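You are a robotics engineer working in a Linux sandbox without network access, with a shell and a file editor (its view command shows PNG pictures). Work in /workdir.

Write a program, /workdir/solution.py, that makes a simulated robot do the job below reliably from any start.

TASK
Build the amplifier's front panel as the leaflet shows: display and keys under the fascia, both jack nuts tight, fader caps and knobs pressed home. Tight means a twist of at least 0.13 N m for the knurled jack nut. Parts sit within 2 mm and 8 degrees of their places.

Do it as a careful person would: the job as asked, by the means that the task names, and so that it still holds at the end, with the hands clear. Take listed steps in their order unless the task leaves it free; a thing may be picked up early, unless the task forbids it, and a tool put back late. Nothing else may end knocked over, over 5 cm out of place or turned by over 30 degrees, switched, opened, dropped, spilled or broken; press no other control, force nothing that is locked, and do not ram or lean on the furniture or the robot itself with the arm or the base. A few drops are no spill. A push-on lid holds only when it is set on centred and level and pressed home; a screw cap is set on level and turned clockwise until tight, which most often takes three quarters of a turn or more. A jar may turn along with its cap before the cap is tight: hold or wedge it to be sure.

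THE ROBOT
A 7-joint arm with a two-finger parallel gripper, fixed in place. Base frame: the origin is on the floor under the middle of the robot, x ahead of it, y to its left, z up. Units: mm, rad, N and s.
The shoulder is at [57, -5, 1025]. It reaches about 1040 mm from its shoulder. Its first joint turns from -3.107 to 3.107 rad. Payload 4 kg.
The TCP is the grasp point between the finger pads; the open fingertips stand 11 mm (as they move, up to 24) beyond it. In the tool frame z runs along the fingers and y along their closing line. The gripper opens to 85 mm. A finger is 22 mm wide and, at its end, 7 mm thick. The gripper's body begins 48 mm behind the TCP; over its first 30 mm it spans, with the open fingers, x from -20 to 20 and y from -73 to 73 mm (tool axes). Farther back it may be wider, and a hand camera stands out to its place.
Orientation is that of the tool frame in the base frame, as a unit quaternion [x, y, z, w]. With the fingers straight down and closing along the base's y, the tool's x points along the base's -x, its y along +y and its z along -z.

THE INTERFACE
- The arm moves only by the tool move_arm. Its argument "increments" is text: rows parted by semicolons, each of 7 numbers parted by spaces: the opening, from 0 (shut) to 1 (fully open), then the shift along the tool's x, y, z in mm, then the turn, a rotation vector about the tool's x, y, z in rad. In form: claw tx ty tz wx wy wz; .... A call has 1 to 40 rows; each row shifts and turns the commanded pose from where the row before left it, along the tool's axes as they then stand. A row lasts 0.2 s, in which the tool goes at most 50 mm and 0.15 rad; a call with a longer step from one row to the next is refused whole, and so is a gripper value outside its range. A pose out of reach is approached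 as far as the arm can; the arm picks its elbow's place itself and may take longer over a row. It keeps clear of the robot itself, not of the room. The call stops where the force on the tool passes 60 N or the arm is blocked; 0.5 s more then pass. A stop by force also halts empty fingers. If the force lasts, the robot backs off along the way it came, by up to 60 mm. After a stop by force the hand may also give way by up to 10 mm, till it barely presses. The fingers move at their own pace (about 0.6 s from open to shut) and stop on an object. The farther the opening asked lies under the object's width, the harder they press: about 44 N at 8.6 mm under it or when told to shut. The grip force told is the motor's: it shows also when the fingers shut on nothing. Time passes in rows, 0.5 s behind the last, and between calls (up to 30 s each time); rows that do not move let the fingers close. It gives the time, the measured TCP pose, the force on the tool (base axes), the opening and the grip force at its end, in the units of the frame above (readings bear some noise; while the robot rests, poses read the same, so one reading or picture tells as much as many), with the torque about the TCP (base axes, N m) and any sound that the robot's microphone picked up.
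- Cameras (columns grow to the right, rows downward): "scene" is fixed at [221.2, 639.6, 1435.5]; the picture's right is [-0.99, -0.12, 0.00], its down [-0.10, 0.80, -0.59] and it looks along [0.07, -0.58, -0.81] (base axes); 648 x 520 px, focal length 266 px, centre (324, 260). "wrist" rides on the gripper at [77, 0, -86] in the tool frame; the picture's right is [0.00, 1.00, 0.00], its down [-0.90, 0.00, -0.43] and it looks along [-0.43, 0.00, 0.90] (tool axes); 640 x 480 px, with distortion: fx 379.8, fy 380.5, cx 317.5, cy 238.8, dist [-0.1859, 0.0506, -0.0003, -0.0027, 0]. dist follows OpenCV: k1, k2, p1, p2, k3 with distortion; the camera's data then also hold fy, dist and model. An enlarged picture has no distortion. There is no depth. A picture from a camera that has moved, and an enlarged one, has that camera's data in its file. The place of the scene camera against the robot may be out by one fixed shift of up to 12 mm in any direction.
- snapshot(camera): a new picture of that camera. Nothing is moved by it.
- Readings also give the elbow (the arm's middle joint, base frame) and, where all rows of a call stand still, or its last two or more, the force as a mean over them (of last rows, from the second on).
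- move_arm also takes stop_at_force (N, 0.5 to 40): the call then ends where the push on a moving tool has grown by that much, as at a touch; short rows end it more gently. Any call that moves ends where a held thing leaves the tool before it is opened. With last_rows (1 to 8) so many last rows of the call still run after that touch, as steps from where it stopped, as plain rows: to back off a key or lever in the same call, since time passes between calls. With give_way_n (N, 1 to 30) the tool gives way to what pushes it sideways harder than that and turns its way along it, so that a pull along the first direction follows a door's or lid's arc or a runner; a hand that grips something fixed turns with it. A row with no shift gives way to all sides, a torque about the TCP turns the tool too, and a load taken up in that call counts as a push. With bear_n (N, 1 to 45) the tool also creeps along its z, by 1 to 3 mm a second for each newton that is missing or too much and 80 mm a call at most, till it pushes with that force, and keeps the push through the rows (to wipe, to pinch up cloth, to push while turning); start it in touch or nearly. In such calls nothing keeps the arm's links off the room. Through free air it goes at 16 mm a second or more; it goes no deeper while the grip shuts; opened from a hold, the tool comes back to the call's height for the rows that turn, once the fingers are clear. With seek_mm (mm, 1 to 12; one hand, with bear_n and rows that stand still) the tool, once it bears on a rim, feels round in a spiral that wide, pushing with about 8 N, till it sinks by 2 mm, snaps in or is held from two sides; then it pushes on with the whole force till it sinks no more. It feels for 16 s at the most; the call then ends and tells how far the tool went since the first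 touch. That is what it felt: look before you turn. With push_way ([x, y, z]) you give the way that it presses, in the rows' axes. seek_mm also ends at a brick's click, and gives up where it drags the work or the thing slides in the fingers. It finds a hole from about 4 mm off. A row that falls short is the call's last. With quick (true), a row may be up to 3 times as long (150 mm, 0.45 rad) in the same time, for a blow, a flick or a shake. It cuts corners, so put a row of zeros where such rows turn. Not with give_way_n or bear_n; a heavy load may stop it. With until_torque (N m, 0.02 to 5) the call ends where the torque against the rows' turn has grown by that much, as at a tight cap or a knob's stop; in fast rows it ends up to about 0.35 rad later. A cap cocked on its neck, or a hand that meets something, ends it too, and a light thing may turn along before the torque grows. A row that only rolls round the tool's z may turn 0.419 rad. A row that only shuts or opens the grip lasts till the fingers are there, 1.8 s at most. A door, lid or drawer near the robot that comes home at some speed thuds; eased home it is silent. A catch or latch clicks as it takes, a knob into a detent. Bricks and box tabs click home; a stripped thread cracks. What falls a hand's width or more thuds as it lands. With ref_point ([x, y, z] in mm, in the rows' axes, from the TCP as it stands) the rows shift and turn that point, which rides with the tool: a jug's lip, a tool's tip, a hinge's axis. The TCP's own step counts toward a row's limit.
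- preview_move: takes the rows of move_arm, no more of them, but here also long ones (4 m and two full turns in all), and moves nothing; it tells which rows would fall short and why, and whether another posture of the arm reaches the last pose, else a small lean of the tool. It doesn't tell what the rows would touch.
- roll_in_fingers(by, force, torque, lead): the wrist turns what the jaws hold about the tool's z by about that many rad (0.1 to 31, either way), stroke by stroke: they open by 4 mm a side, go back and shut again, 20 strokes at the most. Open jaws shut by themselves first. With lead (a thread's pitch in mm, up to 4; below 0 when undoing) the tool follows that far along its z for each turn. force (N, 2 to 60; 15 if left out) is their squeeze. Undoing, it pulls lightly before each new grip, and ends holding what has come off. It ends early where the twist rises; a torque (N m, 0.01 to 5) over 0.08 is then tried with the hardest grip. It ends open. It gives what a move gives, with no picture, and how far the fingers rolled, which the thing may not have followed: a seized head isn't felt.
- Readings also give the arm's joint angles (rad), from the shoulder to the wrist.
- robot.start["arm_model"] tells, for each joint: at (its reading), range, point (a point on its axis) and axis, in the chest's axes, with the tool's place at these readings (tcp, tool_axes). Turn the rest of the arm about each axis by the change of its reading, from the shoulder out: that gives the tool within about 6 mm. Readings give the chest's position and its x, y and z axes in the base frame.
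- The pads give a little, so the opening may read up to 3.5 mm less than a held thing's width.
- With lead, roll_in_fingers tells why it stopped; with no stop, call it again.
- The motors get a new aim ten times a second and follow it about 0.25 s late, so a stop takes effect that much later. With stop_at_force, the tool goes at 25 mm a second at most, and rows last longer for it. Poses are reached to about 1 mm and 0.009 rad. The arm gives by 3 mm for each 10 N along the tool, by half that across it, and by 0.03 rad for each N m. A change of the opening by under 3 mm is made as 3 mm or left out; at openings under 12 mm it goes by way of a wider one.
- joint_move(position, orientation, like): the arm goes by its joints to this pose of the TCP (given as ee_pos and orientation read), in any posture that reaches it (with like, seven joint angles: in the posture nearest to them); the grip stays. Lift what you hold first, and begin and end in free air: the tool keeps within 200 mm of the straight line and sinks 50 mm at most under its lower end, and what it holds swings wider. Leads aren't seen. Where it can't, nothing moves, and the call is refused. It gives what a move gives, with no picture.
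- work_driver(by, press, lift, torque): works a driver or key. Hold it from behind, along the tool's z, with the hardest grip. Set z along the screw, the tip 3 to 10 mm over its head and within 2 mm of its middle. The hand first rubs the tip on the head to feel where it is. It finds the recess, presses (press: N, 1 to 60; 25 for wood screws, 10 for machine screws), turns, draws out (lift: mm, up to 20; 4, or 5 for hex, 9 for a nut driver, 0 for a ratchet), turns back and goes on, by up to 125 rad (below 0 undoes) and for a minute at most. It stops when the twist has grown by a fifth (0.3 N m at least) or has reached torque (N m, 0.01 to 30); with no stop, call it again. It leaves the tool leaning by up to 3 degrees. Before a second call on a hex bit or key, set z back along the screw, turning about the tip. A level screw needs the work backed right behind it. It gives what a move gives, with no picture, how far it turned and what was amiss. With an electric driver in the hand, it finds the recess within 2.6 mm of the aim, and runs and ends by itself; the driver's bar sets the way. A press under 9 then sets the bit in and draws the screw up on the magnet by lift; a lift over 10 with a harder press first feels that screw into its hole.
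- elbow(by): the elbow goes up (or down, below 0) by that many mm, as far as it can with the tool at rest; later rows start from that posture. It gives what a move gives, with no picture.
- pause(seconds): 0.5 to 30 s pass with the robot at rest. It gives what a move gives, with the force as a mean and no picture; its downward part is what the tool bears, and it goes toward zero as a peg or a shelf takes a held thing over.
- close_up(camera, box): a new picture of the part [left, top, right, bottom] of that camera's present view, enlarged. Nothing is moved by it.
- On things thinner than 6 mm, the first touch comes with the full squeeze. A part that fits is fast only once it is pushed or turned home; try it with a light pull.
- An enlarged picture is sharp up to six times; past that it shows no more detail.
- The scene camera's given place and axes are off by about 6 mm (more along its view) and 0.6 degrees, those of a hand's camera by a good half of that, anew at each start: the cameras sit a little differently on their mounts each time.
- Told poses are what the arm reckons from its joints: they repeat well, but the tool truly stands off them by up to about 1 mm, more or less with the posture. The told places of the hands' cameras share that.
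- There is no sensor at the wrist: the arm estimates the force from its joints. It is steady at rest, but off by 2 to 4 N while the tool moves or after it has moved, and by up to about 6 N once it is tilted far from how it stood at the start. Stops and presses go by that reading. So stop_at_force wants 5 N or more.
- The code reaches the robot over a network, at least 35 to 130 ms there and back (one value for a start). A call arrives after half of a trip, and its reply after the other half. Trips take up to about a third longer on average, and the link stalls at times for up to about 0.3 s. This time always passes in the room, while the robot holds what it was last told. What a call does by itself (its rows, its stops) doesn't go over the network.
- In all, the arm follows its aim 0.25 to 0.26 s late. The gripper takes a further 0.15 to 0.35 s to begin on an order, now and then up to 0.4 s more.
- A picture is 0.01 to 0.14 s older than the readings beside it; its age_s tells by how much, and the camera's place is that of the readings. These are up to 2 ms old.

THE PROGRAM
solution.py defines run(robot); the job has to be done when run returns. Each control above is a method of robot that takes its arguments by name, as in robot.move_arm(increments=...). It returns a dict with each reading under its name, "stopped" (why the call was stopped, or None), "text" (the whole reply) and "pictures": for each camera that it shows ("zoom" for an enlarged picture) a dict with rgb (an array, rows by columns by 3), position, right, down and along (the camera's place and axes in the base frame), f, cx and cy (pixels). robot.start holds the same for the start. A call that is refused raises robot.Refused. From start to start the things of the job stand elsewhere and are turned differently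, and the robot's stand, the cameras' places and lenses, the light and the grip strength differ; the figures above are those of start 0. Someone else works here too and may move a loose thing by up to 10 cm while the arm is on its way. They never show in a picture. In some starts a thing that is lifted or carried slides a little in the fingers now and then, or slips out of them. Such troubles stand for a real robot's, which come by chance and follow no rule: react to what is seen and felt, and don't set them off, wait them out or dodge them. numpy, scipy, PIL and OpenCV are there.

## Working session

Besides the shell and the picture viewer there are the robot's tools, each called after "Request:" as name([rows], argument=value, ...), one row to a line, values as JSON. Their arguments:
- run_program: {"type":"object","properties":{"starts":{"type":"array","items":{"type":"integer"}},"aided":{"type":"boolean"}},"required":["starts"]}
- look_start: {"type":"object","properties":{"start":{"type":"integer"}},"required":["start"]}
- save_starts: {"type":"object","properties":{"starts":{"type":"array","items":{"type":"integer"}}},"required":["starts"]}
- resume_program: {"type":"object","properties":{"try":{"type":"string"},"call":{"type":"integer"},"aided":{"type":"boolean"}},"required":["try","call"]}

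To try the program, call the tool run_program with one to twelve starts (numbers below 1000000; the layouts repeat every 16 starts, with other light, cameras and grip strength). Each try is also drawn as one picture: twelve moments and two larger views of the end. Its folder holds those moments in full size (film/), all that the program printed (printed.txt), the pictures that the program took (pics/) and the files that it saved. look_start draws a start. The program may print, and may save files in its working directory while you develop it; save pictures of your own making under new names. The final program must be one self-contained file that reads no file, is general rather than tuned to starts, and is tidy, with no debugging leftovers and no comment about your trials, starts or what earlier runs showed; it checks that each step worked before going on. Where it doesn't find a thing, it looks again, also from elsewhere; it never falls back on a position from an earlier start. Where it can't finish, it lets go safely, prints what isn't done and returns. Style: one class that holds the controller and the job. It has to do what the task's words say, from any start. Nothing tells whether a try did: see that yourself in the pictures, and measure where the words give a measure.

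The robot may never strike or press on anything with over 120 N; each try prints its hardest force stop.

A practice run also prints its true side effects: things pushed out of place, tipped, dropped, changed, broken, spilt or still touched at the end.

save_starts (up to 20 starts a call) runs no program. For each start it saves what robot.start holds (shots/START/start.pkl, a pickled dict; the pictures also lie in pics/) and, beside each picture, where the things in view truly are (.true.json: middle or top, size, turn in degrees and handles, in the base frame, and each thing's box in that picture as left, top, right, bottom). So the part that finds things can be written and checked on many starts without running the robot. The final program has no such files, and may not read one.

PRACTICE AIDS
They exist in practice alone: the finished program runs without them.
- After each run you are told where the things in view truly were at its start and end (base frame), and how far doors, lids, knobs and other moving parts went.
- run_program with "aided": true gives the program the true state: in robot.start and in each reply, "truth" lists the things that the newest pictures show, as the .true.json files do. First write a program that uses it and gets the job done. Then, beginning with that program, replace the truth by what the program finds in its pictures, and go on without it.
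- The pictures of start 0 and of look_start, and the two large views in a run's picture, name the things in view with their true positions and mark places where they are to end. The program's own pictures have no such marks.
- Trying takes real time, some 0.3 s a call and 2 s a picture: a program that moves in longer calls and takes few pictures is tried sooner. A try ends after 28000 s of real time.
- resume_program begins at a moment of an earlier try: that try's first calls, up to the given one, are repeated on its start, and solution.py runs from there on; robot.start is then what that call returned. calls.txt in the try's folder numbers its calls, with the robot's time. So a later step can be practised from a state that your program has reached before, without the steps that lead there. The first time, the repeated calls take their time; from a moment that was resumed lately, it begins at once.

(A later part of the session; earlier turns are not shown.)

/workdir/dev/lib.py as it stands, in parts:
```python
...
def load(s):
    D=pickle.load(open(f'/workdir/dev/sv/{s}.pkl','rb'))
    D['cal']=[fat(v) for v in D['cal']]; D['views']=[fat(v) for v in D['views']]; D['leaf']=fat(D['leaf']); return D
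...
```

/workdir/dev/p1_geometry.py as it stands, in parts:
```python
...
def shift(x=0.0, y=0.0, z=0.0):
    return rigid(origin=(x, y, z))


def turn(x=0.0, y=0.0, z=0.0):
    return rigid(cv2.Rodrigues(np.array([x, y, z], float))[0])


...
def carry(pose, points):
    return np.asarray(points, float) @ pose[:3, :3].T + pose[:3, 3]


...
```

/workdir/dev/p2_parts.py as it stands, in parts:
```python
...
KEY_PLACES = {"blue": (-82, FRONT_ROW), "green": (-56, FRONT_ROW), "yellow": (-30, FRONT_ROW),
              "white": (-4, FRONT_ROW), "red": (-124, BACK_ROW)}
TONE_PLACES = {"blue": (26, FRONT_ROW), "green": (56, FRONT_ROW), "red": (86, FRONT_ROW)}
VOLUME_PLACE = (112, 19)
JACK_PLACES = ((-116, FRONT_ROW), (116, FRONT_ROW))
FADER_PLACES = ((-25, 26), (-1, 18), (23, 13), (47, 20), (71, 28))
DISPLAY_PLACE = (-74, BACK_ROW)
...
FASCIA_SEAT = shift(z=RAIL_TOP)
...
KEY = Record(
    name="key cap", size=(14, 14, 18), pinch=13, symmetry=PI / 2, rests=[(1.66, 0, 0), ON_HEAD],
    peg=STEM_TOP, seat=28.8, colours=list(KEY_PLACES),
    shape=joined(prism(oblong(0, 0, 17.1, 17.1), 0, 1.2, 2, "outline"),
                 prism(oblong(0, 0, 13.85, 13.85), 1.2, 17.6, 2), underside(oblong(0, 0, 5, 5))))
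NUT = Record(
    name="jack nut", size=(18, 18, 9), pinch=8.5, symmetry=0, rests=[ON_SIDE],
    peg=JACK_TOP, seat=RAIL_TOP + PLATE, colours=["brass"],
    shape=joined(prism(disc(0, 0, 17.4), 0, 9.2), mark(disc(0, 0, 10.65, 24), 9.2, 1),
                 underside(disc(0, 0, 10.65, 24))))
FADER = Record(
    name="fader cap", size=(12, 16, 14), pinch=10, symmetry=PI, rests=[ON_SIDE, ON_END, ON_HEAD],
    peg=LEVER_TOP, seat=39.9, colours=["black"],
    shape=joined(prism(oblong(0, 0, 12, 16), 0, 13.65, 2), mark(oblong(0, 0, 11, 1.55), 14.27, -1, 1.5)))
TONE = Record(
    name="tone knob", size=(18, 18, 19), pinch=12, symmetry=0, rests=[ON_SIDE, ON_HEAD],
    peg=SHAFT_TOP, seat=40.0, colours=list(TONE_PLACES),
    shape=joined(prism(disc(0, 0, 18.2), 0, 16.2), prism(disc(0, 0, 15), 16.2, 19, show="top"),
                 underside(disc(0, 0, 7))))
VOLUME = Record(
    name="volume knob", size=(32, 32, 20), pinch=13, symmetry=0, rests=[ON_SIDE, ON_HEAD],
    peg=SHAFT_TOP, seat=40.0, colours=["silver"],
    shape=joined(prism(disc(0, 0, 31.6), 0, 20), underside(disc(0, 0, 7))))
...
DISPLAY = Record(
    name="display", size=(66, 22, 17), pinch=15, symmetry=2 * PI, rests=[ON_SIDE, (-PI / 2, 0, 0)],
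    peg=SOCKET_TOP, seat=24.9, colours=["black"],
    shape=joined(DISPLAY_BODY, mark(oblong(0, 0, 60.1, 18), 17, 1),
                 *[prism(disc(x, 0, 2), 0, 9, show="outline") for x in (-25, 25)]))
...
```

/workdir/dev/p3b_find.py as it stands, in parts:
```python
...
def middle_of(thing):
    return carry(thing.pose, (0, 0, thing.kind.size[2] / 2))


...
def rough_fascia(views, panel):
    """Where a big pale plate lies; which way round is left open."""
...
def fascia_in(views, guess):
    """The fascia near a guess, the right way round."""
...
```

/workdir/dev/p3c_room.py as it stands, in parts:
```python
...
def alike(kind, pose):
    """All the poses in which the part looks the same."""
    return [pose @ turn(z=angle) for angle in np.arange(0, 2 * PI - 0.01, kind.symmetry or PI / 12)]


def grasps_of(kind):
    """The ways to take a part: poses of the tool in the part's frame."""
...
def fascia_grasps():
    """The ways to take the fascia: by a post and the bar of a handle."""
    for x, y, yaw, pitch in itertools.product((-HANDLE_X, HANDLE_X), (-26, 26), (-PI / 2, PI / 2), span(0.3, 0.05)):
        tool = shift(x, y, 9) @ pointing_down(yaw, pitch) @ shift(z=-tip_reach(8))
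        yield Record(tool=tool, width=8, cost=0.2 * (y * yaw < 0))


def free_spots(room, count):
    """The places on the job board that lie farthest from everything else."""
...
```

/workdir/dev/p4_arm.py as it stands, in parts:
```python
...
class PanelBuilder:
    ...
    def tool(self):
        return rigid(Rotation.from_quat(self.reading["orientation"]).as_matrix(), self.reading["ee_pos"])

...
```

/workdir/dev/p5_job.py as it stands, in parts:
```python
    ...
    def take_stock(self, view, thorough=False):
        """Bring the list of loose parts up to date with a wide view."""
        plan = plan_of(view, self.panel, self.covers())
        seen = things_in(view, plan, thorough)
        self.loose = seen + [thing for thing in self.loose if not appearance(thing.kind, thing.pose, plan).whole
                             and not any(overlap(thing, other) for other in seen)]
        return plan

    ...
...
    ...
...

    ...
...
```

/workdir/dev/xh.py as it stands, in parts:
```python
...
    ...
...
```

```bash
        level = max(self.aim[2, 3], goal[2, 3], self.panel[2, 3] + CLEAR_HEIGHT)
        raised = [shift(z=level - pose[2, 3]) @ pose for pose in (self.aim, goal)]
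        return self.move(*[self.leaned_into_reach(pose, pose[:3, 3]) for pose in raised], goal)
''','''    def travel(self, goal):
        """Go to a pose by way of a height that is clear of everything on the bench."""
        level = max(self.aim[2, 3], goal[2, 3], self.panel[2, 3] + CLEAR_HEIGHT)
        stations = [shift(z=level - pose[2, 3]) @ pose for pose in (self.aim, goal)] + [goal]
        return self.move(*[self.leaned_into_reach(pose, pose[:3, 3]) for pose in stations])
''')
s=s.replace('''        self.panel = self.fascia = None
        self.loose, self.mounted = [], []
''','''        self.panel = self.fascia = self.display = self.load = None
        self.covered = self.snapped = False
        self.loose, self.mounted = [], []
''')
s=s[:s.index('    def find_panel')]+'''    def find_panel(self):
        """Find the control board, first roughly and then by its edges."""
        views = [view_of(self.robot.start["pictures"]["scene"])]
        for x, distance in ((0, 400), (0, 460), (-120, 420), (120, 420), (0, 360)):
            self.panel = rough_panel(views)
            self.take_posture(self.viewpoint(carry(self.panel, (x, -60, 0)), distance, pitch=0.15))
            views.append(self.look())
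            found = board_in(views[-1], board_in(views[-1], self.panel, 54).pose, 12)
            note("panel", round(found.support, 2), six_of(inverse(self.panel) @ found.pose) * S)  #D
            if found.support > 0.62:
                self.panel = found.pose
                return
        raise RuntimeError("the control board was not found")

    def calibrate(self):
        """Measure how the hand camera truly sits, and the panel frame, from views of the control board."""
        views, boards = [], []
        for distance in (190, 230):
            for yaw, pitch, roll in ((-PI, 0, 0), (-PI / 2, 0, 0.35), (-PI / 2, -0.4, 0), (-PI / 2, 0.3, 0),
                                     (-PI / 2, 0, -0.35), (0, 0, 0), (-PI / 2, 0, 0)):
                self.move(self.viewpoint(carry(self.panel, (0, 0, 30)), distance, yaw, pitch, roll))
                view = self.look()
                board = board_in(view, self.panel, 18)
                note("cal %.2f" % board.support, end=" ")  #D
                if board.support > 0.68:
                    views.append(view)
                    boards.append(board)
            if len(views) >= 5:
                self.panel, self.mount_error = hand_eye(views, boards, self.panel)
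                note(six_of(self.panel) * [1, 1, 1, 1e3, 1e3, 57.3], six_of(self.mount_error) * S)  #D
                return
        raise RuntimeError("the control board could not be measured")
'''
open(f,'w').write(s)
E
cat > dev/p5_job.py <<'E'

    # ------------------------------------------------------------ finding the parts

    def covers(self):
        """The hulls of the big things on the bench."""
        hulls = moved(prism(oblong(0, 0, 340, 108), 0, 40).hulls + prism(oblong(-243, -218, 94, 40), 0, 11).hulls, self.panel)
        if self.fascia is not None:
            hulls += moved(prism(oblong(0, 0, 326, 94), 0, 8).hulls + FASCIA.hulls, self.fascia)
        return hulls + self.mounted_hulls(self.panel)

    def mounted_hulls(self, panel):
        return [hull for kind, seat in self.mounted for hull in moved(kind.shape.hulls, panel @ seat)]

    def take_stock(self, view, thorough=False):
        """Bring the list of loose parts up to date with a wide view."""
        plan = plan_of(view, self.panel, self.covers())
        seen = things_in(view, plan, thorough)
        self.loose = seen + [thing for thing in self.loose if not appearance(thing.kind, thing.pose, plan).whole
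                             and not any(overlap(thing, other) for other in seen)]
        return plan

    def survey(self, effort=0):
        """Look over the whole bench; each effort looks from elsewhere."""
        self.claw = 1.0
        views = []
        for x, y in ((0, -60), (260, -20), (260, -225), (0, -245), (-260, -225), (-260, -20)):
            self.travel(self.viewpoint(carry(self.panel, (x, y, 0)), 300 - 15 * effort,
                                       -PI / 2 + 0.25 * (0, 0, 1, -1)[effort], (0.15, 0.3)[effort % 2]))
            views.append(self.look())
            keep("survey", views[-1])  #D
        if not self.covered:
            found = fascia_in(views, rough_fascia(views, self.panel))
            note("fascia %.2f" % found.support, self.show(found.pose))  #D
            self.fascia = found.pose if found.support > 0.5 else None
        if not self.mounted:
            self.display = rough_display(views, self.panel)
        for view in views:
            self.take_stock(view, effort > 0)
        note("stock", self.stock())  #D

    def inspect(self, guess):
        """Look closely at a guessed part and at its neighbours; gives the parts that are truly there."""
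        point = middle_of(guess)
        self.claw = 1.0
        self.travel(self.viewpoint(point, 215, rise=0.0))
        view = self.look()
        keep("wide", view)  #D
        plan = self.take_stock(view)
        guesses = [guess] + [thing for thing in self.loose if np.linalg.norm(middle_of(thing) - point) < 50]
        things = []
        for index, guess in enumerate(guesses):
            if not any(overlap(guess, thing) for thing in things):
                self.loose = [thing for thing in self.loose if not overlap(guess, thing)]
                view = self.look(middle_of(guess), 75)
                thing = identify(guess, view, plan)
                keep("close", view, **(dict(kind=thing.kind.name, pose=thing.pose) if thing else {}))  #D
                if thing and not any(overlap(thing, other) for other in things):
                    things.append(thing)
        self.loose += things
        return things

    def find_small(self, kind, colour):
        """Inspect the likeliest places for a part, until it is found."""
        tried = []
        for _ in range(5):
            guesses = [thing for thing in self.loose if not any(overlap(thing, other) for other in tried)
                       and thing.colour == colour]
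            if not guesses:
                break
            tried.append(max(guesses, key=lambda thing: thing.merit + (thing.kind is kind)))
            for thing in self.inspect(tried[-1]):
                if thing.kind is kind and thing.colour == colour:
                    return thing
        return None

    def find_display(self):
        middle = carry(self.display, 12 * UP)
        self.claw = 1.0
        views = []
        for pitch, roll in ((-0.1, 0.35), (-0.1, -0.35), (0.65, 0)):
            self.travel(self.viewpoint(middle, 230, pitch=pitch, roll=roll))
            views.append(self.look(middle, 140))
        found = display_in(views, self.display)
        note("display %.2f" % found.support, self.show(found.pose))  #D
        for view in views: keep("display", view, kind="display", pose=found.pose, guess=self.display)  #D
        if found.support < 0.55:
            return None
        thing = Record(kind=DISPLAY, colour="black", pose=found.pose)
        self.loose = [other for other in self.loose if not overlap(thing, other)]
        return thing

    def find(self, kind, colour):
        for effort in range(4):
            if effort:
                self.survey(effort)
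            thing = self.find_display() if kind is DISPLAY else self.find_small(kind, colour)
            if thing:
                return thing
        raise RuntimeError(f"no {colour} {kind.name} was found")

    def panel_in(self, view, blockers=()):
        """The panel frame as a view shows it; measured there, the errors of arm and camera cancel."""
        found = fit(COVERED_BOARD if self.covered else BOARD, self.panel, [view], (1.5, 1.5, 1, 0.003, 0.003, 0.003),
                    (3, 2, 1.5, 1, 0.7), self.mounted_hulls(self.panel) + list(blockers))
        note("  panel %.2f" % found.support, found.count, six_of(inverse(self.panel) @ found.pose) * S)  #D
        keep("panel", view, **{"covered" if self.covered else "board": found.pose})  #D
        return found.pose if found.support > 0.5 else self.panel

    # ------------------------------------------------------------ taking and setting down

    def room(self, apart=None, fascia=True):
        bodies = [(thing.kind.shape, thing.pose) for thing in self.loose if apart is None or not overlap(thing, apart)]
        bodies += [(kind.shape, self.panel @ seat) for kind, seat in self.mounted]
        return height_map(self.panel, bodies + ([(FASCIA, self.fascia)] if fascia and self.fascia is not None else []))

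    def awkwardness(self, room, tool, openings):
        """The cost of a pose of the hand; infinite if it is out of reach or touches something."""
        strain = self.strain(tool) if abs(tool[2, 1]) < 0.4 else np.inf
        return strain if strain == np.inf else strain + 2 * abs(tool[2, 1]) + crowding(room, tool, openings)

    def plan(self, room, starts, goals, grasps):
        """The best grasp that takes a thing from one of the starts to one of the goals, if any."""
        def cheapest(poses, grasp, gap):
            costs = [self.awkwardness(room, pose @ grasp.tool, (grasp.width, grasp.width + gap)) for pose in poses]
            return min(costs, default=np.inf), poses[int(np.argmin(costs))]

        def tilts(poses, grasp):
            return min(lean(pose @ grasp.tool @ DOWN) for pose in poses)

        best = Record(cost=np.inf)
        bounds = [(grasp.cost + tilts(starts, grasp) + 2 * tilts(goals[:1], grasp), grasp) for grasp in grasps]
        for bound, grasp in sorted(bounds, key=lambda pair: pair[0]):
            if bound > min(best.cost, 4):
                break
            taking, start = cheapest(starts, grasp, TAKE_GAP)
            if taking < np.inf:
                leaving, goal = cheapest(goals, grasp, RELEASE_GAP)
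                if grasp.cost + taking + 2 * leaving < best.cost:
                    best = Record(cost=grasp.cost + taking + 2 * leaving, grasp=grasp, start=start, goal=goal)
        if best.cost < np.inf: note("  plan %.2f" % best.cost, best.grasp.width, "lean %.2f %.2f" % tuple(lean(p @ best.grasp.tool @ DOWN) for p in (best.start, best.goal)), "roll %.2f %.2f" % tuple(self.roll_of(p @ best.grasp.tool) for p in (best.start, best.goal)), "c %.2f" % best.grasp.cost)  #D
        return best if best.cost < np.inf else None

    @property
    def holding(self):
        return self.load is not None and self.reading["width"] > 0.6 * self.load.width

    def grip(self, tool, grasp):
        """Go down to a pose and shut the fingers; true if they hold something of the right width."""
        self.settle(shift(z=22) @ tool)
        if not self.move(tool, stride=4, stop_at_force=10):
            return False
        self.set_opening(0)
        drift = six_of(inverse(tool) @ self.tool) * [1, 0, 1, 0, 1, 0]
        note("  grip", self.reading["width"], drift * S, self.reading["force"])  #D
        if abs(self.reading["width"] - grasp.width) > 2.5:
            self.set_opening(grasp.width + TAKE_GAP)
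            return False
        self.load = Record(width=grasp.width, held=inverse(grasp.tool @ motion(drift)))
        return True

    def take(self, thing, plan):
        """Take a part, if it still lies where it was seen."""
        grasp = plan.grasp
        self.claw = min(1.0, (grasp.width + TAKE_GAP) / FULL_OPENING)
        self.travel(shift(z=32) @ plan.start @ grasp.tool)
        view = self.look(middle_of(thing), 2 * max(thing.kind.size) + 20)
        found = refit(thing, view, 1.0)
        change = found.pose @ inverse(thing.pose)
        note("  take %.2f" % found.support, carry(change, middle_of(thing)) - middle_of(thing))  #D
        keep("take", view, kind=thing.kind.name, pose=found.pose)  #D
        if found.support < 0.45 or not self.grip(change @ plan.start @ grasp.tool, grasp):
            return False
        self.loose = [other for other in self.loose if not overlap(thing, other)]
        self.load.kind, self.load.colour = thing.kind, thing.colour
        self.move(shift(z=25) @ self.aim, stride=12)
        return self.holding

    def bring(self, goal):
        """Carry the held part to a pose and see how it sits in the hand; true if it is still there."""
        kind = self.load.kind
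        tool = goal @ inverse(self.load.held)
        if np.linalg.norm((tool - self.aim)[:2, 3]) < 10:
            self.move(tool)
        else:
            self.travel(tool)
        if self.holding:
            middle = carry(self.tool @ self.load.held, kind.size[2] / 2 * UP)
            held = held_in(self.look(middle, max(kind.size) + 38, self.reading["width"]), kind, self.load.held)
            self.load.held = self.load.held if held is None else held
        return self.holding

    def push(self, line, limit, floor):
        """Lower the tool toward a pose, giving way sideways, until a snap, a force or a height over the pose."""
        trace = []  #D
        while True:
            force = np.array(self.reading["force"]) - self.unloaded
            miss = (line - self.tool)[:3, 3]
            trace.append("%.1f,%.1f,%.1f F%.0f,%.0f,%.0f" % (*-miss @ self.panel[:3, :3], *force @ self.panel[:3, :3]) + "!" * self.snapped)  #D
            if self.snapped or force[2] > limit or -miss[2] < floor or (line - self.aim)[2, 3] > limit + 10:
                break
            if force[2] < 5:
                step = shift(*0.6 * miss[:2], -2)
            else:
                step = shift(*(force - force.clip(-2, 2))[:2] / 3, -min(4, 1.5 + (limit - force[2]) / 2))
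            if not self.follow(self.path(self.aim, step @ self.aim, 2)):
                break
        note("  push", " | ".join(trace))  #D
        return (self.tool - line)[2, 3]

    def ease(self):
        """Take the push off what the hand rests on."""
        self.follow(self.path(self.aim, self.tool, 8))

    def release(self):
        self.ease()
        self.set_opening(self.reading["width"] + RELEASE_GAP)
        self.load = None
        self.move(shift(z=32) @ self.aim, stride=10)

    def hover(self, pose):
        """Come to rest at a pose, ready to push from there."""
        self.settle(pose)
        self.unloaded = np.array(self.reading["force"])
        self.snapped = False

    def set_down(self, goal):
        """Put the held part on the bench, at a pose."""
        load = self.load
        if self.bring(shift(z=25) @ goal):
            self.hover(shift(z=3) @ goal @ inverse(load.held))
            self.push(goal @ inverse(load.held), 4, -1.5)
            self.release()
            self.remember(load.kind, load.colour, goal)

    def remember(self, kind, colour, pose):
        if kind is DISPLAY:
            middle = carry(pose, 12.85 * UP)
            self.display = shift(*middle - 12.85 * UP) @ turn(z=heading(pose))
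        else:
            self.loose.append(Record(kind=kind, colour=colour, pose=pose, merit=1.0))

    def bench_poses(self, room, kind, rest):
        """Poses in which a part may be put down on the job board."""
        return [self.panel @ shift(*spot) @ turn(z=yaw) @ resting(kind, rest)
                for spot in free_spots(room, 6) for yaw in np.arange(0, 2 * PI, PI / 6)]

    def turn_over(self, thing):
        """Lay a part down again, more upright or with more room round it."""
        kind, room = thing.kind, self.room(thing)
        upright = [(0.74, 0, 0), (-0.74, 0, 0)] if kind is DISPLAY else [UPRIGHT]
        for rests in (upright, [rest for rest in kind.rests if rest != ON_HEAD]):
            plans = [self.plan(room, alike(kind, thing.pose), self.bench_poses(room, kind, rest), grasps_of(kind))
                     for rest in rests]
            if any(plans):
                plan = min(filter(None, plans), key=lambda plan: plan.cost)
                if self.take(thing, plan):
                    self.set_down(plan.goal)
                return
        raise RuntimeError(f"the {kind.name} lies where the hand cannot take it")

    def put_away(self):
        """Put whatever the hand still holds on the bench."""
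        if self.holding:
            room, load = self.room(), self.load
            goals = [goal for rest in [UPRIGHT] + load.kind.rests for goal in self.bench_poses(room, load.kind, rest)]
            self.set_down(min(goals, key=lambda goal: self.awkwardness(
                room, goal @ inverse(load.held), (load.width, load.width + RELEASE_GAP))))
        self.load = None

    # ------------------------------------------------------------ putting the parts on

    def insert(self, goal):
        """Lower the held part on to its peg, feeling round for it; gives the tool's pose with the part home."""
        kind = self.load.kind
        top = kind.peg - kind.seat
        ring = [(1.2 * math.cos(angle), 1.2 * math.sin(angle)) for angle in np.arange(6) * PI / 3]
        for offsets in ([(0, 0)], [(0, 0)] + ring, np.multiply(ring, 1.9)):
            if not self.bring(shift(z=top + 16) @ goal):
                return None
            tool = goal @ inverse(self.load.held)
            view = self.look(carry(goal, top * UP), 220, self.reading["width"])
            panel = self.panel_in(view, moved(kind.shape.hulls, view.tool @ self.load.held))
            for offset in offsets:
                line = shift(*offset) @ panel @ inverse(self.panel) @ tool
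                self.hover(shift(z=top + 2.5) @ line)
                if not self.holding:
                    return None
                if self.push(line, 20 if kind is DISPLAY else 9, top - 3.5) < top - (1.4 if kind is NUT else 2.2):
                    return line
                self.ease()
        return None

    def press_home(self, kind, seat):
        """Press on a part with the shut fingertips; true once it is home."""
        top = self.panel @ seat @ shift(z=kind.size[2])
        room = self.room()
        poses = [self.leaned_into_reach(top @ pointing_down(yaw) @ shift(z=-tip_reach(0)), top[:3, 3])
                 for yaw in np.arange(0, 2 * PI, PI / 4)]
        line = min(poses, key=lambda pose: self.awkwardness(room, shift(z=3) @ pose, (0,)))
        self.set_opening(0)
        self.travel(shift(z=16) @ line)
        self.hover(shift(z=9) @ line)
        height = self.push(line, 50, -2)
        self.ease()
        self.move(shift(z=30) @ self.aim)
        return self.snapped or abs(height) < 0.7

    def height_over(self, kind, seat):
        """How high over its seat a part is seen, or None if it is not at its place."""
        self.claw = 1.0
        point = carry(self.panel @ seat, kind.size[2] / 2 * UP)
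        self.travel(self.viewpoint(point, 190, pitch=-0.15, rise=0.0))
        view = self.look(point, 130)
        pose = self.panel_in(view, moved(kind.shape.hulls, self.panel @ seat)) @ seat
        rough = search(kind.shape, [pose], np.outer(np.arange(-1, 7, 0.4), UP), [view], 0.5).pose
        found = fit(kind.shape, rough, [view], (0.3, 0.3, 1, 0.01, 0.01, 0.02), (1, 0.7, 0.5), self.mounted_hulls(self.panel))
        note("  check %.2f" % found.support, six_of(inverse(pose) @ found.pose) * S)  #D
        keep("check", view, kind=kind.name, pose=found.pose)  #D
        return (found.pose - pose)[2, 3] if found.support > 0.3 else None

    def put_on(self, kind, colour, seat):
        """Fetch a part and set it on its peg; gives the tool's pose with the part home."""
        for _ in range(8):
            thing = self.find(kind, colour)
            goals = alike(kind, self.panel @ seat)
            plan = self.plan(self.room(thing), alike(kind, thing.pose), goals, grasps_of(kind))
            if plan is None and kind is DISPLAY:
                plan = self.plan(self.room(thing), [thing.pose], [shift(z=4) @ goals[0]], grasps_of(kind))
                plan.goal = goals[0] if plan else None
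            if plan is None:
                self.turn_over(thing)
            elif self.take(thing, plan):
                line = self.insert(plan.goal)
                if line is not None:
                    return line
            self.put_away()
        raise RuntimeError(f"the {kind.name} would not go on")

    def install(self, kind, colour, place):
        """Put on a part that snaps home."""
        seat = shift(*place, kind.seat)
        line = self.put_on(kind, colour, seat)
        if self.load.width < 40:
            self.push(line, 18 if kind is VOLUME else 30, -1.5)
        self.release()
        if not (self.snapped or self.press_home(kind, seat) or self.press_home(kind, seat)):
            raise RuntimeError(f"the {kind.name} did not snap home")
        self.height_over(kind, seat)
        self.mounted.append((kind, seat))

    # ------------------------------------------------------------ the nuts

    def stroke_over(self, axis):
        """The longest clockwise swing of the hand round a nut that arm and room allow."""
        room, best = self.room(), Record(merit=0.0)
        for pitch in span(0.3, 0.03):
            poses = [shift(*axis, self.panel[2, 3] + NUT.seat + 7) @ pointing_down(yaw, pitch) @ shift(z=3.5 - tip_reach(18))
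                     for yaw in np.arange(2 * PI, -PI, -0.12)]
            costs = np.array([self.awkwardness(room, pose, (18, 18 + RELEASE_GAP)) for pose in poses])
            for count in range(6, 21):
                for first in range(len(poses) - count):
                    merit = count / (1 + costs[first:first + count].mean() + 4 * abs(pitch))
                    if merit > best.merit:
                        best = Record(merit=merit, poses=poses[first:first + count])
        if not best.merit:
            raise RuntimeError("the hand has no room to turn the nut")
        note("  stroke", len(best.poses), "lean %.2f" % lean(best.poses[0] @ DOWN), "roll %.2f %.2f" % (self.roll_of(best.poses[0]), self.roll_of(best.poses[-1])))  #D
        return best.poses

    def tighten(self, axis):
        """Screw down the nut that rests on a jack, until it has twice borne the twist asked for."""
        stroke = self.stroke_over(axis)
        self.set_opening(18 + TAKE_GAP)
        self.travel(shift(z=22) @ stroke[0])
        self.set_opening(18 + RELEASE_GAP + 1)
        turned, twists = 0.0, []
        while turned < 70 and sum(twist > TIGHT_TWIST for twist in twists[-3:]) < 2 and len(twists) < 100:
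            rise = max(0.0, 4 - turned / (2 * PI))
            self.move(shift(z=rise) @ stroke[0], stride=5, swing=0.14)
            self.set_opening(0)
            start, width = self.tool, self.reading["width"]
            self.follow([shift(z=rise - 1.5 * (turned < 8)) @ pose for pose in stroke[1:]], until_torque=0.25)
            torque = self.reading["torque"][2]
            stopped = self.reading["stopped"], np.array(self.reading["force"])  #D
            turned += -heading(self.tool @ inverse(start))
            self.set_opening(18 + RELEASE_GAP + 1)
            twists.append(torque - self.reading["torque"][2])
            note("  %.1f rad w %.1f twist %.2f z %.1f" % (turned, width, twists[-1], (self.tool - stroke[0])[2, 3]), *stopped)  #D
            if width < 14:
                break
        self.move(shift(z=35) @ self.aim, stride=10)
        return sum(twist > TIGHT_TWIST for twist in twists[-3:]) >= 2

    def install_nut(self, place):
        seat = shift(*place, NUT.seat)
        line = self.put_on(NUT, "brass", seat)
        axis = carry(self.tool @ self.load.held, 4 * UP)[:2]
        self.release()
        if not self.tighten(axis):
            raise RuntimeError("the nut did not come tight")
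        self.height_over(NUT, seat)
        self.mounted.append((NUT, seat))

    # ------------------------------------------------------------ the fascia

    def fascia_near(self, pose, view, slack):
        found = fit(FASCIA, pose, [view], slack, (5, 4, 3, 2, 1.5, 1, 0.7), frame=view.tool)
        note("  fascia %.2f" % found.support, found.count, six_of(inverse(pose) @ found.pose) * S)  #D
        keep("fascia", view, fascia=found.pose)  #D
        return found.pose if found.support > 0.55 else None

    def carry_fascia(self, *poses):
        """Move the held fascia through poses and see how it sits in the hand; true if it is still there."""
        self.move(*[pose @ inverse(self.load.held) for pose in poses], stride=15, swing=0.08)
        if self.holding:
            view = self.look(opening=self.reading["width"])
            pose = self.fascia_near(view.tool @ self.load.held, view, (3, 1, 3, 0.02, 0.04, 0.02))
            self.load.held = self.load.held if pose is None else inverse(view.tool) @ pose
        return self.holding

    def lay_fascia(self):
        """One try at taking the fascia by a handle and lowering it over the controls."""
        plan = self.plan(self.room(fascia=False), [self.fascia], [self.panel @ FASCIA_SEAT], fascia_grasps())
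        if plan is None:
            raise RuntimeError("the fascia lies where the hand cannot take it")
        tool = plan.grasp.tool
        self.claw = (8 + 2 * TAKE_GAP) / FULL_OPENING
        self.travel(shift(z=45) @ plan.goal @ tool)
        seat = self.panel_in(self.look()) @ FASCIA_SEAT
        self.travel(shift(z=50) @ self.fascia @ tool)
        start = self.fascia_near(self.fascia, self.look(), (2, 2, 1, 0.003, 0.003, 0.005))
        if start is None or not self.grip(start @ tool, plan.grasp):
            return
        level = seat[2, 3] + 45
        lifted = shift(z=level - start[2, 3]) @ start
        yaw = self.yaw_between(lifted @ tool, seat @ tool)
        turned = [shift(*lifted[:3, 3]) @ turn(z=heading(lifted) + yaw * share) for share in np.linspace(0, 1, 13)]
        if not (self.carry_fascia(lifted) and self.carry_fascia(*turned, shift(z=45) @ seat)):
            return
        for _ in range(4):
            if not self.carry_fascia(shift(z=27) @ seat):
                return
            line = seat @ inverse(self.load.held)
            self.hover(shift(z=23) @ line)
            if self.push(line, 7, -2) < 2:
                break
            self.ease()
        self.release()

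    def fascia_seated(self):
        self.claw = 1.0
        views = []
        for x, pitch in ((-90, -0.15), (90, 0.45)):
            self.travel(self.viewpoint(carry(self.panel, (x, 0, RAIL_TOP)), 190, pitch=pitch))
            views.append(self.look())
        seat = self.panel @ FASCIA_SEAT
        found = fit(FASCIA, seat, views, (2, 2, 4, 0.05, 0.03, 0.01), (5, 4, 3, 2, 1.5, 1, 0.7), self.mounted_hulls(self.panel))
        note("  seated %.2f" % found.support, six_of(inverse(seat) @ found.pose) * S)  #D
        for view in views: keep("seated", view, fascia=found.pose)  #D
        corners = np.c_[oblong(0, 0, 320, 88), np.zeros(4)]
        return found.support > 0.6 and np.abs(carry(found.pose, corners) - carry(seat, corners)).max() < 2.5

    def install_fascia(self):
        for effort in range(4):
            if effort:
                self.survey(effort)
            if self.fascia is not None:
                self.lay_fascia()
                self.load = None
                if self.fascia_seated():
                    self.fascia, self.covered = self.panel @ FASCIA_SEAT, True
                    return
        raise RuntimeError("the fascia would not go on")

    # ------------------------------------------------------------ the job

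    def steps(self):
        """The steps of the leaflet, in order."""
        step = functools.partial
        return ([("display", step(self.install, DISPLAY, "black", DISPLAY_PLACE))]
                + [(f"{colour} key", step(self.install, KEY, colour, place)) for colour, place in KEY_PLACES.items()]
                + [("fascia", self.install_fascia)]
                + [(f"nut {n}", step(self.install_nut, place)) for n, place in enumerate(JACK_PLACES, 1)]
                + [(f"fader cap {n}", step(self.install, FADER, "black", place)) for n, place in enumerate(FADER_PLACES, 1)]
                + [(f"{colour} tone knob", step(self.install, TONE, colour, place)) for colour, place in TONE_PLACES.items()]
                + [("volume knob", step(self.install, VOLUME, "silver", VOLUME_PLACE))])

    def withdraw(self):
        if self.panel is not None:
            self.put_away()
            self.travel(self.viewpoint(carry(self.panel, (0, -20, 0)), 330))

    def build(self):
        left = self.steps()
        try:
            if self.panel is None:  #D
                self.prepare()  #D
            left = left[self.skip:]  #D
            #F self.find_panel()
            #F self.calibrate()
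            #F self.survey()
            while left:
                self.checkpoint(left)  #D
                left[0][1]()
                del left[0]
        except (RuntimeError, self.robot.Refused) as trouble:
            print(f"Stopped: {trouble}. Not done: {', '.join(name for name, _ in left)}.")
        else:
            print("The front panel is built.")
        self.withdraw()
E
python - <<'E'
def sub(f,a,b):
    s=open(f).read(); assert a in s,(f,a); open(f,'w').write(s.replace(a,b))
f='/workdir/dev/p4_arm.py'
sub(f,'''    def path(self, start, end, stride=30.0, swing=0.12):
        """Poses from start to end, on a line, rolling the way that the last joint allows."""
        bearings = [math.atan2(*self.wrist_of(pose)[1::-1]) for pose in (start, end)]
        yaw = self.roll_of(end) - self.roll_of(start) + wrap(bearings[1] - bearings[0])
''','''    def yaw_between(self, start, end):
        """The turn about the upright from one pose to another, the way round that the last joint allows."""
        bearings = [math.atan2(*self.wrist_of(pose)[1::-1]) for pose in (start, end)]
        return self.roll_of(end) - self.roll_of(start) + wrap(bearings[1] - bearings[0])

    def path(self, start, end, stride=30.0, swing=0.12):
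        """Poses on the line from start to end."""
        yaw = self.yaw_between(start, end)
''')
sub(f,'TAKE_GAP, RELEASE_GAP = 11, 5\n','TAKE_GAP, RELEASE_GAP = 11, 5\nTIGHT_TWIST = 0.16\n')
sub(f,'self.covered = self.snapped = False\n','self.covered = self.snapped = False\n        self.unloaded = np.zeros(3)\n')
sub('/workdir/dev/p5_job.py','''                plan.goal = goals[0] if plan else None
''','''                if plan:
                    plan.goal = goals[0]
''')
E
cat > dev/xh.py <<'E'


import pickle,base64,zlib,time
np.set_printoptions(precision=2, suppress=True, linewidth=200)
S=np.array([1,1,1,1e3,1e3,1e3])
KINDS={k.name:k for k in SMALL_KINDS+(DISPLAY,)}
LOG=[]; CALLS=[0]
def note(*a,**k): print(*a,flush=True,**k)
def keep(tag,view,**k):
    d={a:b for a,b in vars(view).items() if a not in('rgb','cache')}
    with open('log.pkl','ab') as f: pickle.dump(dict(tag=tag,view=d,**k),f)
    LOG.append(0)
class Counted:
    def __init__(s,robot): s.r=robot; s.start=robot.start; s.Refused=robot.Refused; s.truth=None
    def __getattr__(s,name):
        def call(**k):
            CALLS[0]+=1; r=getattr(s.r,name)(**k)
            odd=[l for l in r['text'].split('\n') if l.startswith('heard') and l!='heard: snap']
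            if r['stopped'] and 'until_torque' not in k or odd: note('  ** call',CALLS[0],name,r['stopped'],*odd,'w',r.get('width'),r.get('ee_pos'))
            if r.get('truth') and r.get('pictures'):
                with open('truth.pkl','ab') as f: pickle.dump((CALLS[0],r['truth']),f)
            return r
        return call
class Dev(PanelBuilder):
    skip=0
    def look(self,*a,**k):
        v=PanelBuilder.look(self,*a,**k); v.call=CALLS[0]; return v
    def show(self,pose): return six_of(inverse(self.panel)@pose)*[1,1,1,57.3,57.3,57.3]
    def stock(self): return ' '.join('%s-%s%s(%.0f,%.0f)%.2f'%(t.colour[:3],t.kind.name[:3],'~'*(lean(t.pose)>.3),*carry(inverse(self.panel),middle_of(t))[:2],t.merit) for t in self.loose)
    def prepare(self): self.find_panel(); self.calibrate(); self.survey()
    def checkpoint(self,left):
        n=len(self.steps())-len(left); note('==',n,left[0][0],'call',CALLS[0],'log',len(LOG),'t',self.reading['clock'],'cpu %.0f'%time.process_time())
        d={k:v for k,v in vars(self).items() if k not in('robot','reading','lens','loose','mounted','mounts')}
        d.update(skip=n,calls=CALLS[0],mounts=[self.mount]*30,lens={**vars(self.lens),'rgb':None,'cache':{}},loose=[{**vars(t),'kind':t.kind.name} for t in self.loose],mounted=[(k.name,p) for k,p in self.mounted])
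        pickle.dump(d,open('state%d.pkl'%n,'wb'))
def revive(d):
    b=Dev.__new__(Dev); vars(b).update(d); CALLS[0]=d['calls']
    b.lens=Record(**d['lens']); b.lens.rgb=np.zeros((480,640,3),np.float32)
    b.loose=[Record(**{**t,'kind':KINDS[t['kind']]}) for t in d['loose']]; b.mounted=[(KINDS[k],p) for k,p in d['mounted']]
    return b
def resumed(robot,state):
    b=revive(pickle.loads(zlib.decompress(base64.b64decode(state)))); b.robot=Counted(robot); b.reading=robot.start
    return b
E
cat > dev/xa.py <<'E'
def run(robot):
    Dev(Counted(robot)).build()
E
sh dev/mk.sh xa
python - <<'E'
s=open('/workdir/dev/lib.py').read()
s=s.replace("for _f in sorted(glob.glob('/workdir/dev/p[0-9]*_*.py'))),'all','exec'))","for _f in sorted(glob.glob('/workdir/dev/p[0-9]*_*.py'))+['/workdir/dev/xh.py']),'all','exec'))\ndef keep(*a,**k): pass")
s+='''
def rundir(r): return glob.glob(f'/workdir/runs/{r}' if '_' in r else f'/workdir/runs/{r}_*')[0]
def stream(f):
    out=[]
    with open(f,'rb') as h:
        while True:
            try: out.append(pickle.load(h))
            except EOFError: return out
def logof(r): return stream(rundir(r)+'/log.pkl')
def viewof(r,l):
    f=glob.glob(rundir(r)+'/pics/%03d_*.png'%l['view']['call'])[0]
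    return Record(**l['view'],rgb=cv2.imread(f)[...,::-1].astype(np.float32),cache={})
def stateof(r,n): return revive(pickle.load(open(rundir(r)+'/state%d.pkl'%n,'rb')))
'''
open('/workdir/dev/lib.py','w').write(s)
open('/workdir/dev/show.py','w').write('''exec(open('/workdir/dev/lib.py').read())
import sys
r=sys.argv[1]; L=logof(r)
if len(sys.argv)==2: print(' '.join('%d:%s@%d'%(i,l['tag'],l['view']['call']) for i,l in enumerate(L))); sys.exit()
ims=[]
for i in sys.argv[2:]:
    if ':' in i: r,i=i.split(':'); L=logof(r)
    l=L[int(i)]; v=viewof(r,l); it=[]
    if 'pose' in l: it.append((KINDS[l['kind']].shape,l['pose']))
    for k,sh in (('board',BOARD),('fascia',FASCIA),('covered',COVERED_BOARD)):
        if k in l: it.append((sh,l[k]))
    im=draw(v,it); cv2.putText(im,i+' '+l['tag'],(5,18),0,.6,(255,255,0),2)
    ims.append(cv2.resize(im,(640,480)))
save('/tmp/a.png',tile(ims,min(3,len(ims))))
''')
E
cat dev/t13.py; cat dev/t11.py
```

```text
exec(open('/workdir/dev/lib.py').read())
# board dims
V=[];Pp=[]
for s in (21,16,22,9):
    D=load(s)
    for v in D['cal']:
        f=board_in(v,D['panel'],6); V.append(v); Pp.append(f.pose)
mk=lambda t:joined(prism(oblong(t[0],t[1],t[2],t[3]),21,t[4],3,'top'),mark(disc(t[0]-t[5],t[1],t[6]),t[4],1,1),mark(disc(t[0]+t[5],t[1],t[6]),t[4],1,1))
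fit_dims(mk,[-74,22,61,14,33.5,25,3.4],V,Pp,prior=2,slack=(0,0,0,0,0,0),reaches=(2,1.5,1,1,.8))
V=[];Pp=[]
for s in (21,16,22,9,23,20):
    D=load(s); F=fascia_in(D['views'],rough_fascia(D['views'],D['panel'])).pose
    for v in D['views'][2:4]:
        f=fit(FASCIA,F,[v],(2,2,2,.005,.005,.005),(2,1.5,1)); V.append(v); Pp.append(f.pose)
fit_dims(lambda t:mark(oblong(*t),2,0,3),[-74,21.5,68,24],V,Pp,prior=2,slack=(0,0,0,0,0,0),reaches=(2.5,1.5,1,1,.8))
fit_dims(lambda t:mark(oblong(*t),2,0,3),[-124,20,15.6,15.6],V,Pp,prior=2,slack=(0,0,0,0,0,0),reaches=(2.5,1.5,1,1,.8))
fit_dims(lambda t:joined(*[mark(oblong(x,t[0],t[1],t[2]),2,0,3) for x,_ in FADER_PLACES]),[20,4.2,33.8],V,Pp,prior=2,slack=(0,0,0,0,0,0),reaches=(1.5,1,1,.8))
fit_dims(lambda t:mark(disc(*t),2,0,3),[112,19,7.6],V,Pp,prior=2,slack=(0,0,0,0,0,0),reaches=(1.5,1,1,.8))
v=V[0]; D=load(21); v=D['views'][0]
a=cv2.resize(v.rgb[280:440,80:240],None,fx=5,fy=5,interpolation=cv2.INTER_CUBIC)
L=pickle.load(open('/workdir/runs/010_start21/data.pkl','rb')); w=fat(L[6]['view'])
b=cv2.resize(w.rgb[80:480,0:400],None,fx=2,fy=2,interpolation=cv2.INTER_CUBIC)
save('/tmp/a.png',255*(np.hstack([a,b]).clip(0,255)/255)**.6)
exec(open('/workdir/dev/lib.py').read())
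for s in (9,16,17,18,20,21,22,23):
    D=load(s); P=D['panel']; t0=time.time()
    T={t['name']:t for t in D['truth']}
    d=rough_display(D['views'],P); f=rough_fascia(D['views'],P); t1=time.time()
    F=fascia_in(D['views'],f)
    td,tf=T['display module'],T['fascia plate']
    print(s,carry(d,(0,0,12))-td['centre'],round(wrap(heading(d)-math.radians(td['yaw']),PI)*57.3),td['tilt'],'|',f[:3,3]-tf['centre'],F.pose[:3,3]-tf['centre'],round(F.support,2),round(heading(F.pose)*57.3,1),tf['yaw'],round(t1-t0,1),round(time.time()-t1,1))
for s in ():
    D=pickle.load(open(f'/workdir/dev/parts{s}.pkl','rb'))
    i=[d['tag'] for d in D['data']].index('display module')
    V=[view_of(d['pic']) for d in D['data'][i:i+3]]
    if s==5:
        for v in V: v.camera=v.told@motion(np.array([0.1,-1.2,-1.9,-.8e-3,-.8e-3,4.8e-3]))
    t0=time.time(); f=display_in(V,shift(*D['data'][i]['P']+[4,-5,-10])@turn(z=.6 if s==5 else -.8)); print(f.support,six_of(f.pose),lean(f.pose),lettering(f.pose,V),time.time()-t0)
```

```bash
cd /workdir && cat > dev/t15.py <<'E'
exec(open('/workdir/dev/lib.py').read())
import sys
def bench(s):
    D=load(s); b=Dev.__new__(Dev); b.panel=D['panel']; b.shoulder=np.array([60,0,1024.8]); b.loose=[]; b.mounted=[]; b.covered=False
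    b.fascia=fascia_in(D['views'],rough_fascia(D['views'],b.panel)).pose
    for v in D['views']: b.take_stock(v)
    return b,D
if __name__=='__main__':
  for s in map(int,sys.argv[1:]):
    b,D=bench(s); print('=====',s); t0=time.time()
    t={t['name']:t for t in D['truth']}['display module']
    d=Record(kind=DISPLAY,colour='black',pose=shift(*t['centre'])@turn(z=math.radians(t['yaw']))@turn(x=math.radians(t['tilt']))@shift(z=-8.5))
    b.loose=[o for o in b.loose if np.linalg.norm(middle_of(o)-middle_of(d))>40 and o.merit>.3]
    print('display',t['tilt'],b.show(d.pose)); goal=b.panel@shift(*DISPLAY_PLACE,DISPLAY.seat)
    p=b.plan(b.room(d),[d.pose],[goal],grasps_of(DISPLAY)) or print('raised') or b.plan(b.room(d),[d.pose],[shift(z=4)@goal],grasps_of(DISPLAY))
    if not p:
        room=b.room(d); print(free_spots(room,6))
        for rest in [(0.74,0,0),(-.74,0,0)]+DISPLAY.rests: print(rest); b.plan(room,[d.pose],b.bench_poses(room,DISPLAY,rest),grasps_of(DISPLAY))
    print('t',round(time.time()-t0,1)); b.mounted=[(DISPLAY,shift(*DISPLAY_PLACE,DISPLAY.seat))]
    def go(kind,c,pl):
        c=[t for t in b.loose if t.kind is kind and t.colour==c]
        if c:
            t=max(c,key=lambda t:t.merit); print(kind.name[:3],end='')
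            if not b.plan(b.room(t),alike(kind,t.pose),alike(kind,b.panel@shift(*pl,kind.seat)),grasps_of(kind)): print(' NONE')
            b.loose.remove(t)
        if kind is NUT: b.stroke_over(carry(b.panel,(*pl,0))[:2])
        b.mounted.append((kind,shift(*pl,kind.seat)))
    for c,pl in KEY_PLACES.items(): go(KEY,c,pl)
    print('fas',end=''); p=b.plan(b.room(fascia=False),[b.fascia],[b.panel@FASCIA_SEAT],fascia_grasps()); print(p and p.grasp.tool[:3,3]); b.fascia=b.panel@FASCIA_SEAT
    for pl in JACK_PLACES: go(NUT,'brass',pl)
    for pl in FADER_PLACES: go(FADER,'black',pl)
    for c,pl in TONE_PLACES.items(): go(TONE,c,pl)
    go(VOLUME,'silver',VOLUME_PLACE); print('t',round(time.time()-t0,1))
E
timeout 550 python dev/t15.py 16 9 20
```

```text
===== 16
display 180 [-100.13 -290.85    9.07   14.78  179.41    0.  ]
raised
[array([ -27, -145]), array([  34, -145]), array([ 291, -196]), array([ 209, -202]), array([ -85, -129]), array([  91, -126])]
(0.74, 0, 0)
(-0.74, 0, 0)
(1.5707963267948966, 0, 0)
(-1.5707963267948966, 0, 0)
t 0.8
key  plan 0.30 14 lean 0.00 0.00 roll 1.36 0.12 c 0.23
key  plan 0.59 14 lean 0.00 0.00 roll -1.55 -1.41 c 0.23
key  plan 0.38 14 lean 0.00 0.00 roll -0.27 -1.37 c 0.23
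key  plan 0.38 14 lean 0.00 0.00 roll 0.57 -1.33 c 0.23
key  plan 0.65 14 lean 0.00 0.00 roll 2.18 -1.53 c 0.07
fas  plan 0.01 8 lean 0.00 0.00 roll 0.02 0.01 c 0.00
[-150.    -26.     33.18]
jac  plan 0.29 18 lean 0.00 0.00 roll 0.11 0.06 c 0.09
  stroke 20 lean 0.00 roll 1.12 -1.16
jac  plan 0.29 18 lean 0.00 0.00 roll -0.01 -0.11 c 0.09
  stroke 19 lean 0.00 roll -0.08 -2.24
fad  plan 0.43 12 lean 0.00 0.00 roll 0.36 0.19 c 0.22
fad  plan 0.47 16 lean 0.00 0.00 roll 1.11 -1.34 c 0.08
fad  plan 0.47 16 lean 0.00 0.00 roll -1.15 -1.30 c 0.08Traceback (most recent call last):
  File "/workdir/dev/t15.py", line 31, in <module>
    for pl in FADER_PLACES: go(FADER,'black',pl)
                            ~~^^^^^^^^^^^^^^^^^^
  File "/workdir/dev/t15.py", line 25, in go
    b.loose.remove(t)
    ~~~~~~~~~~~~~~^^^
ValueError: The truth value of an array with more than one element is ambiguous. Use a.any() or a.all()
```

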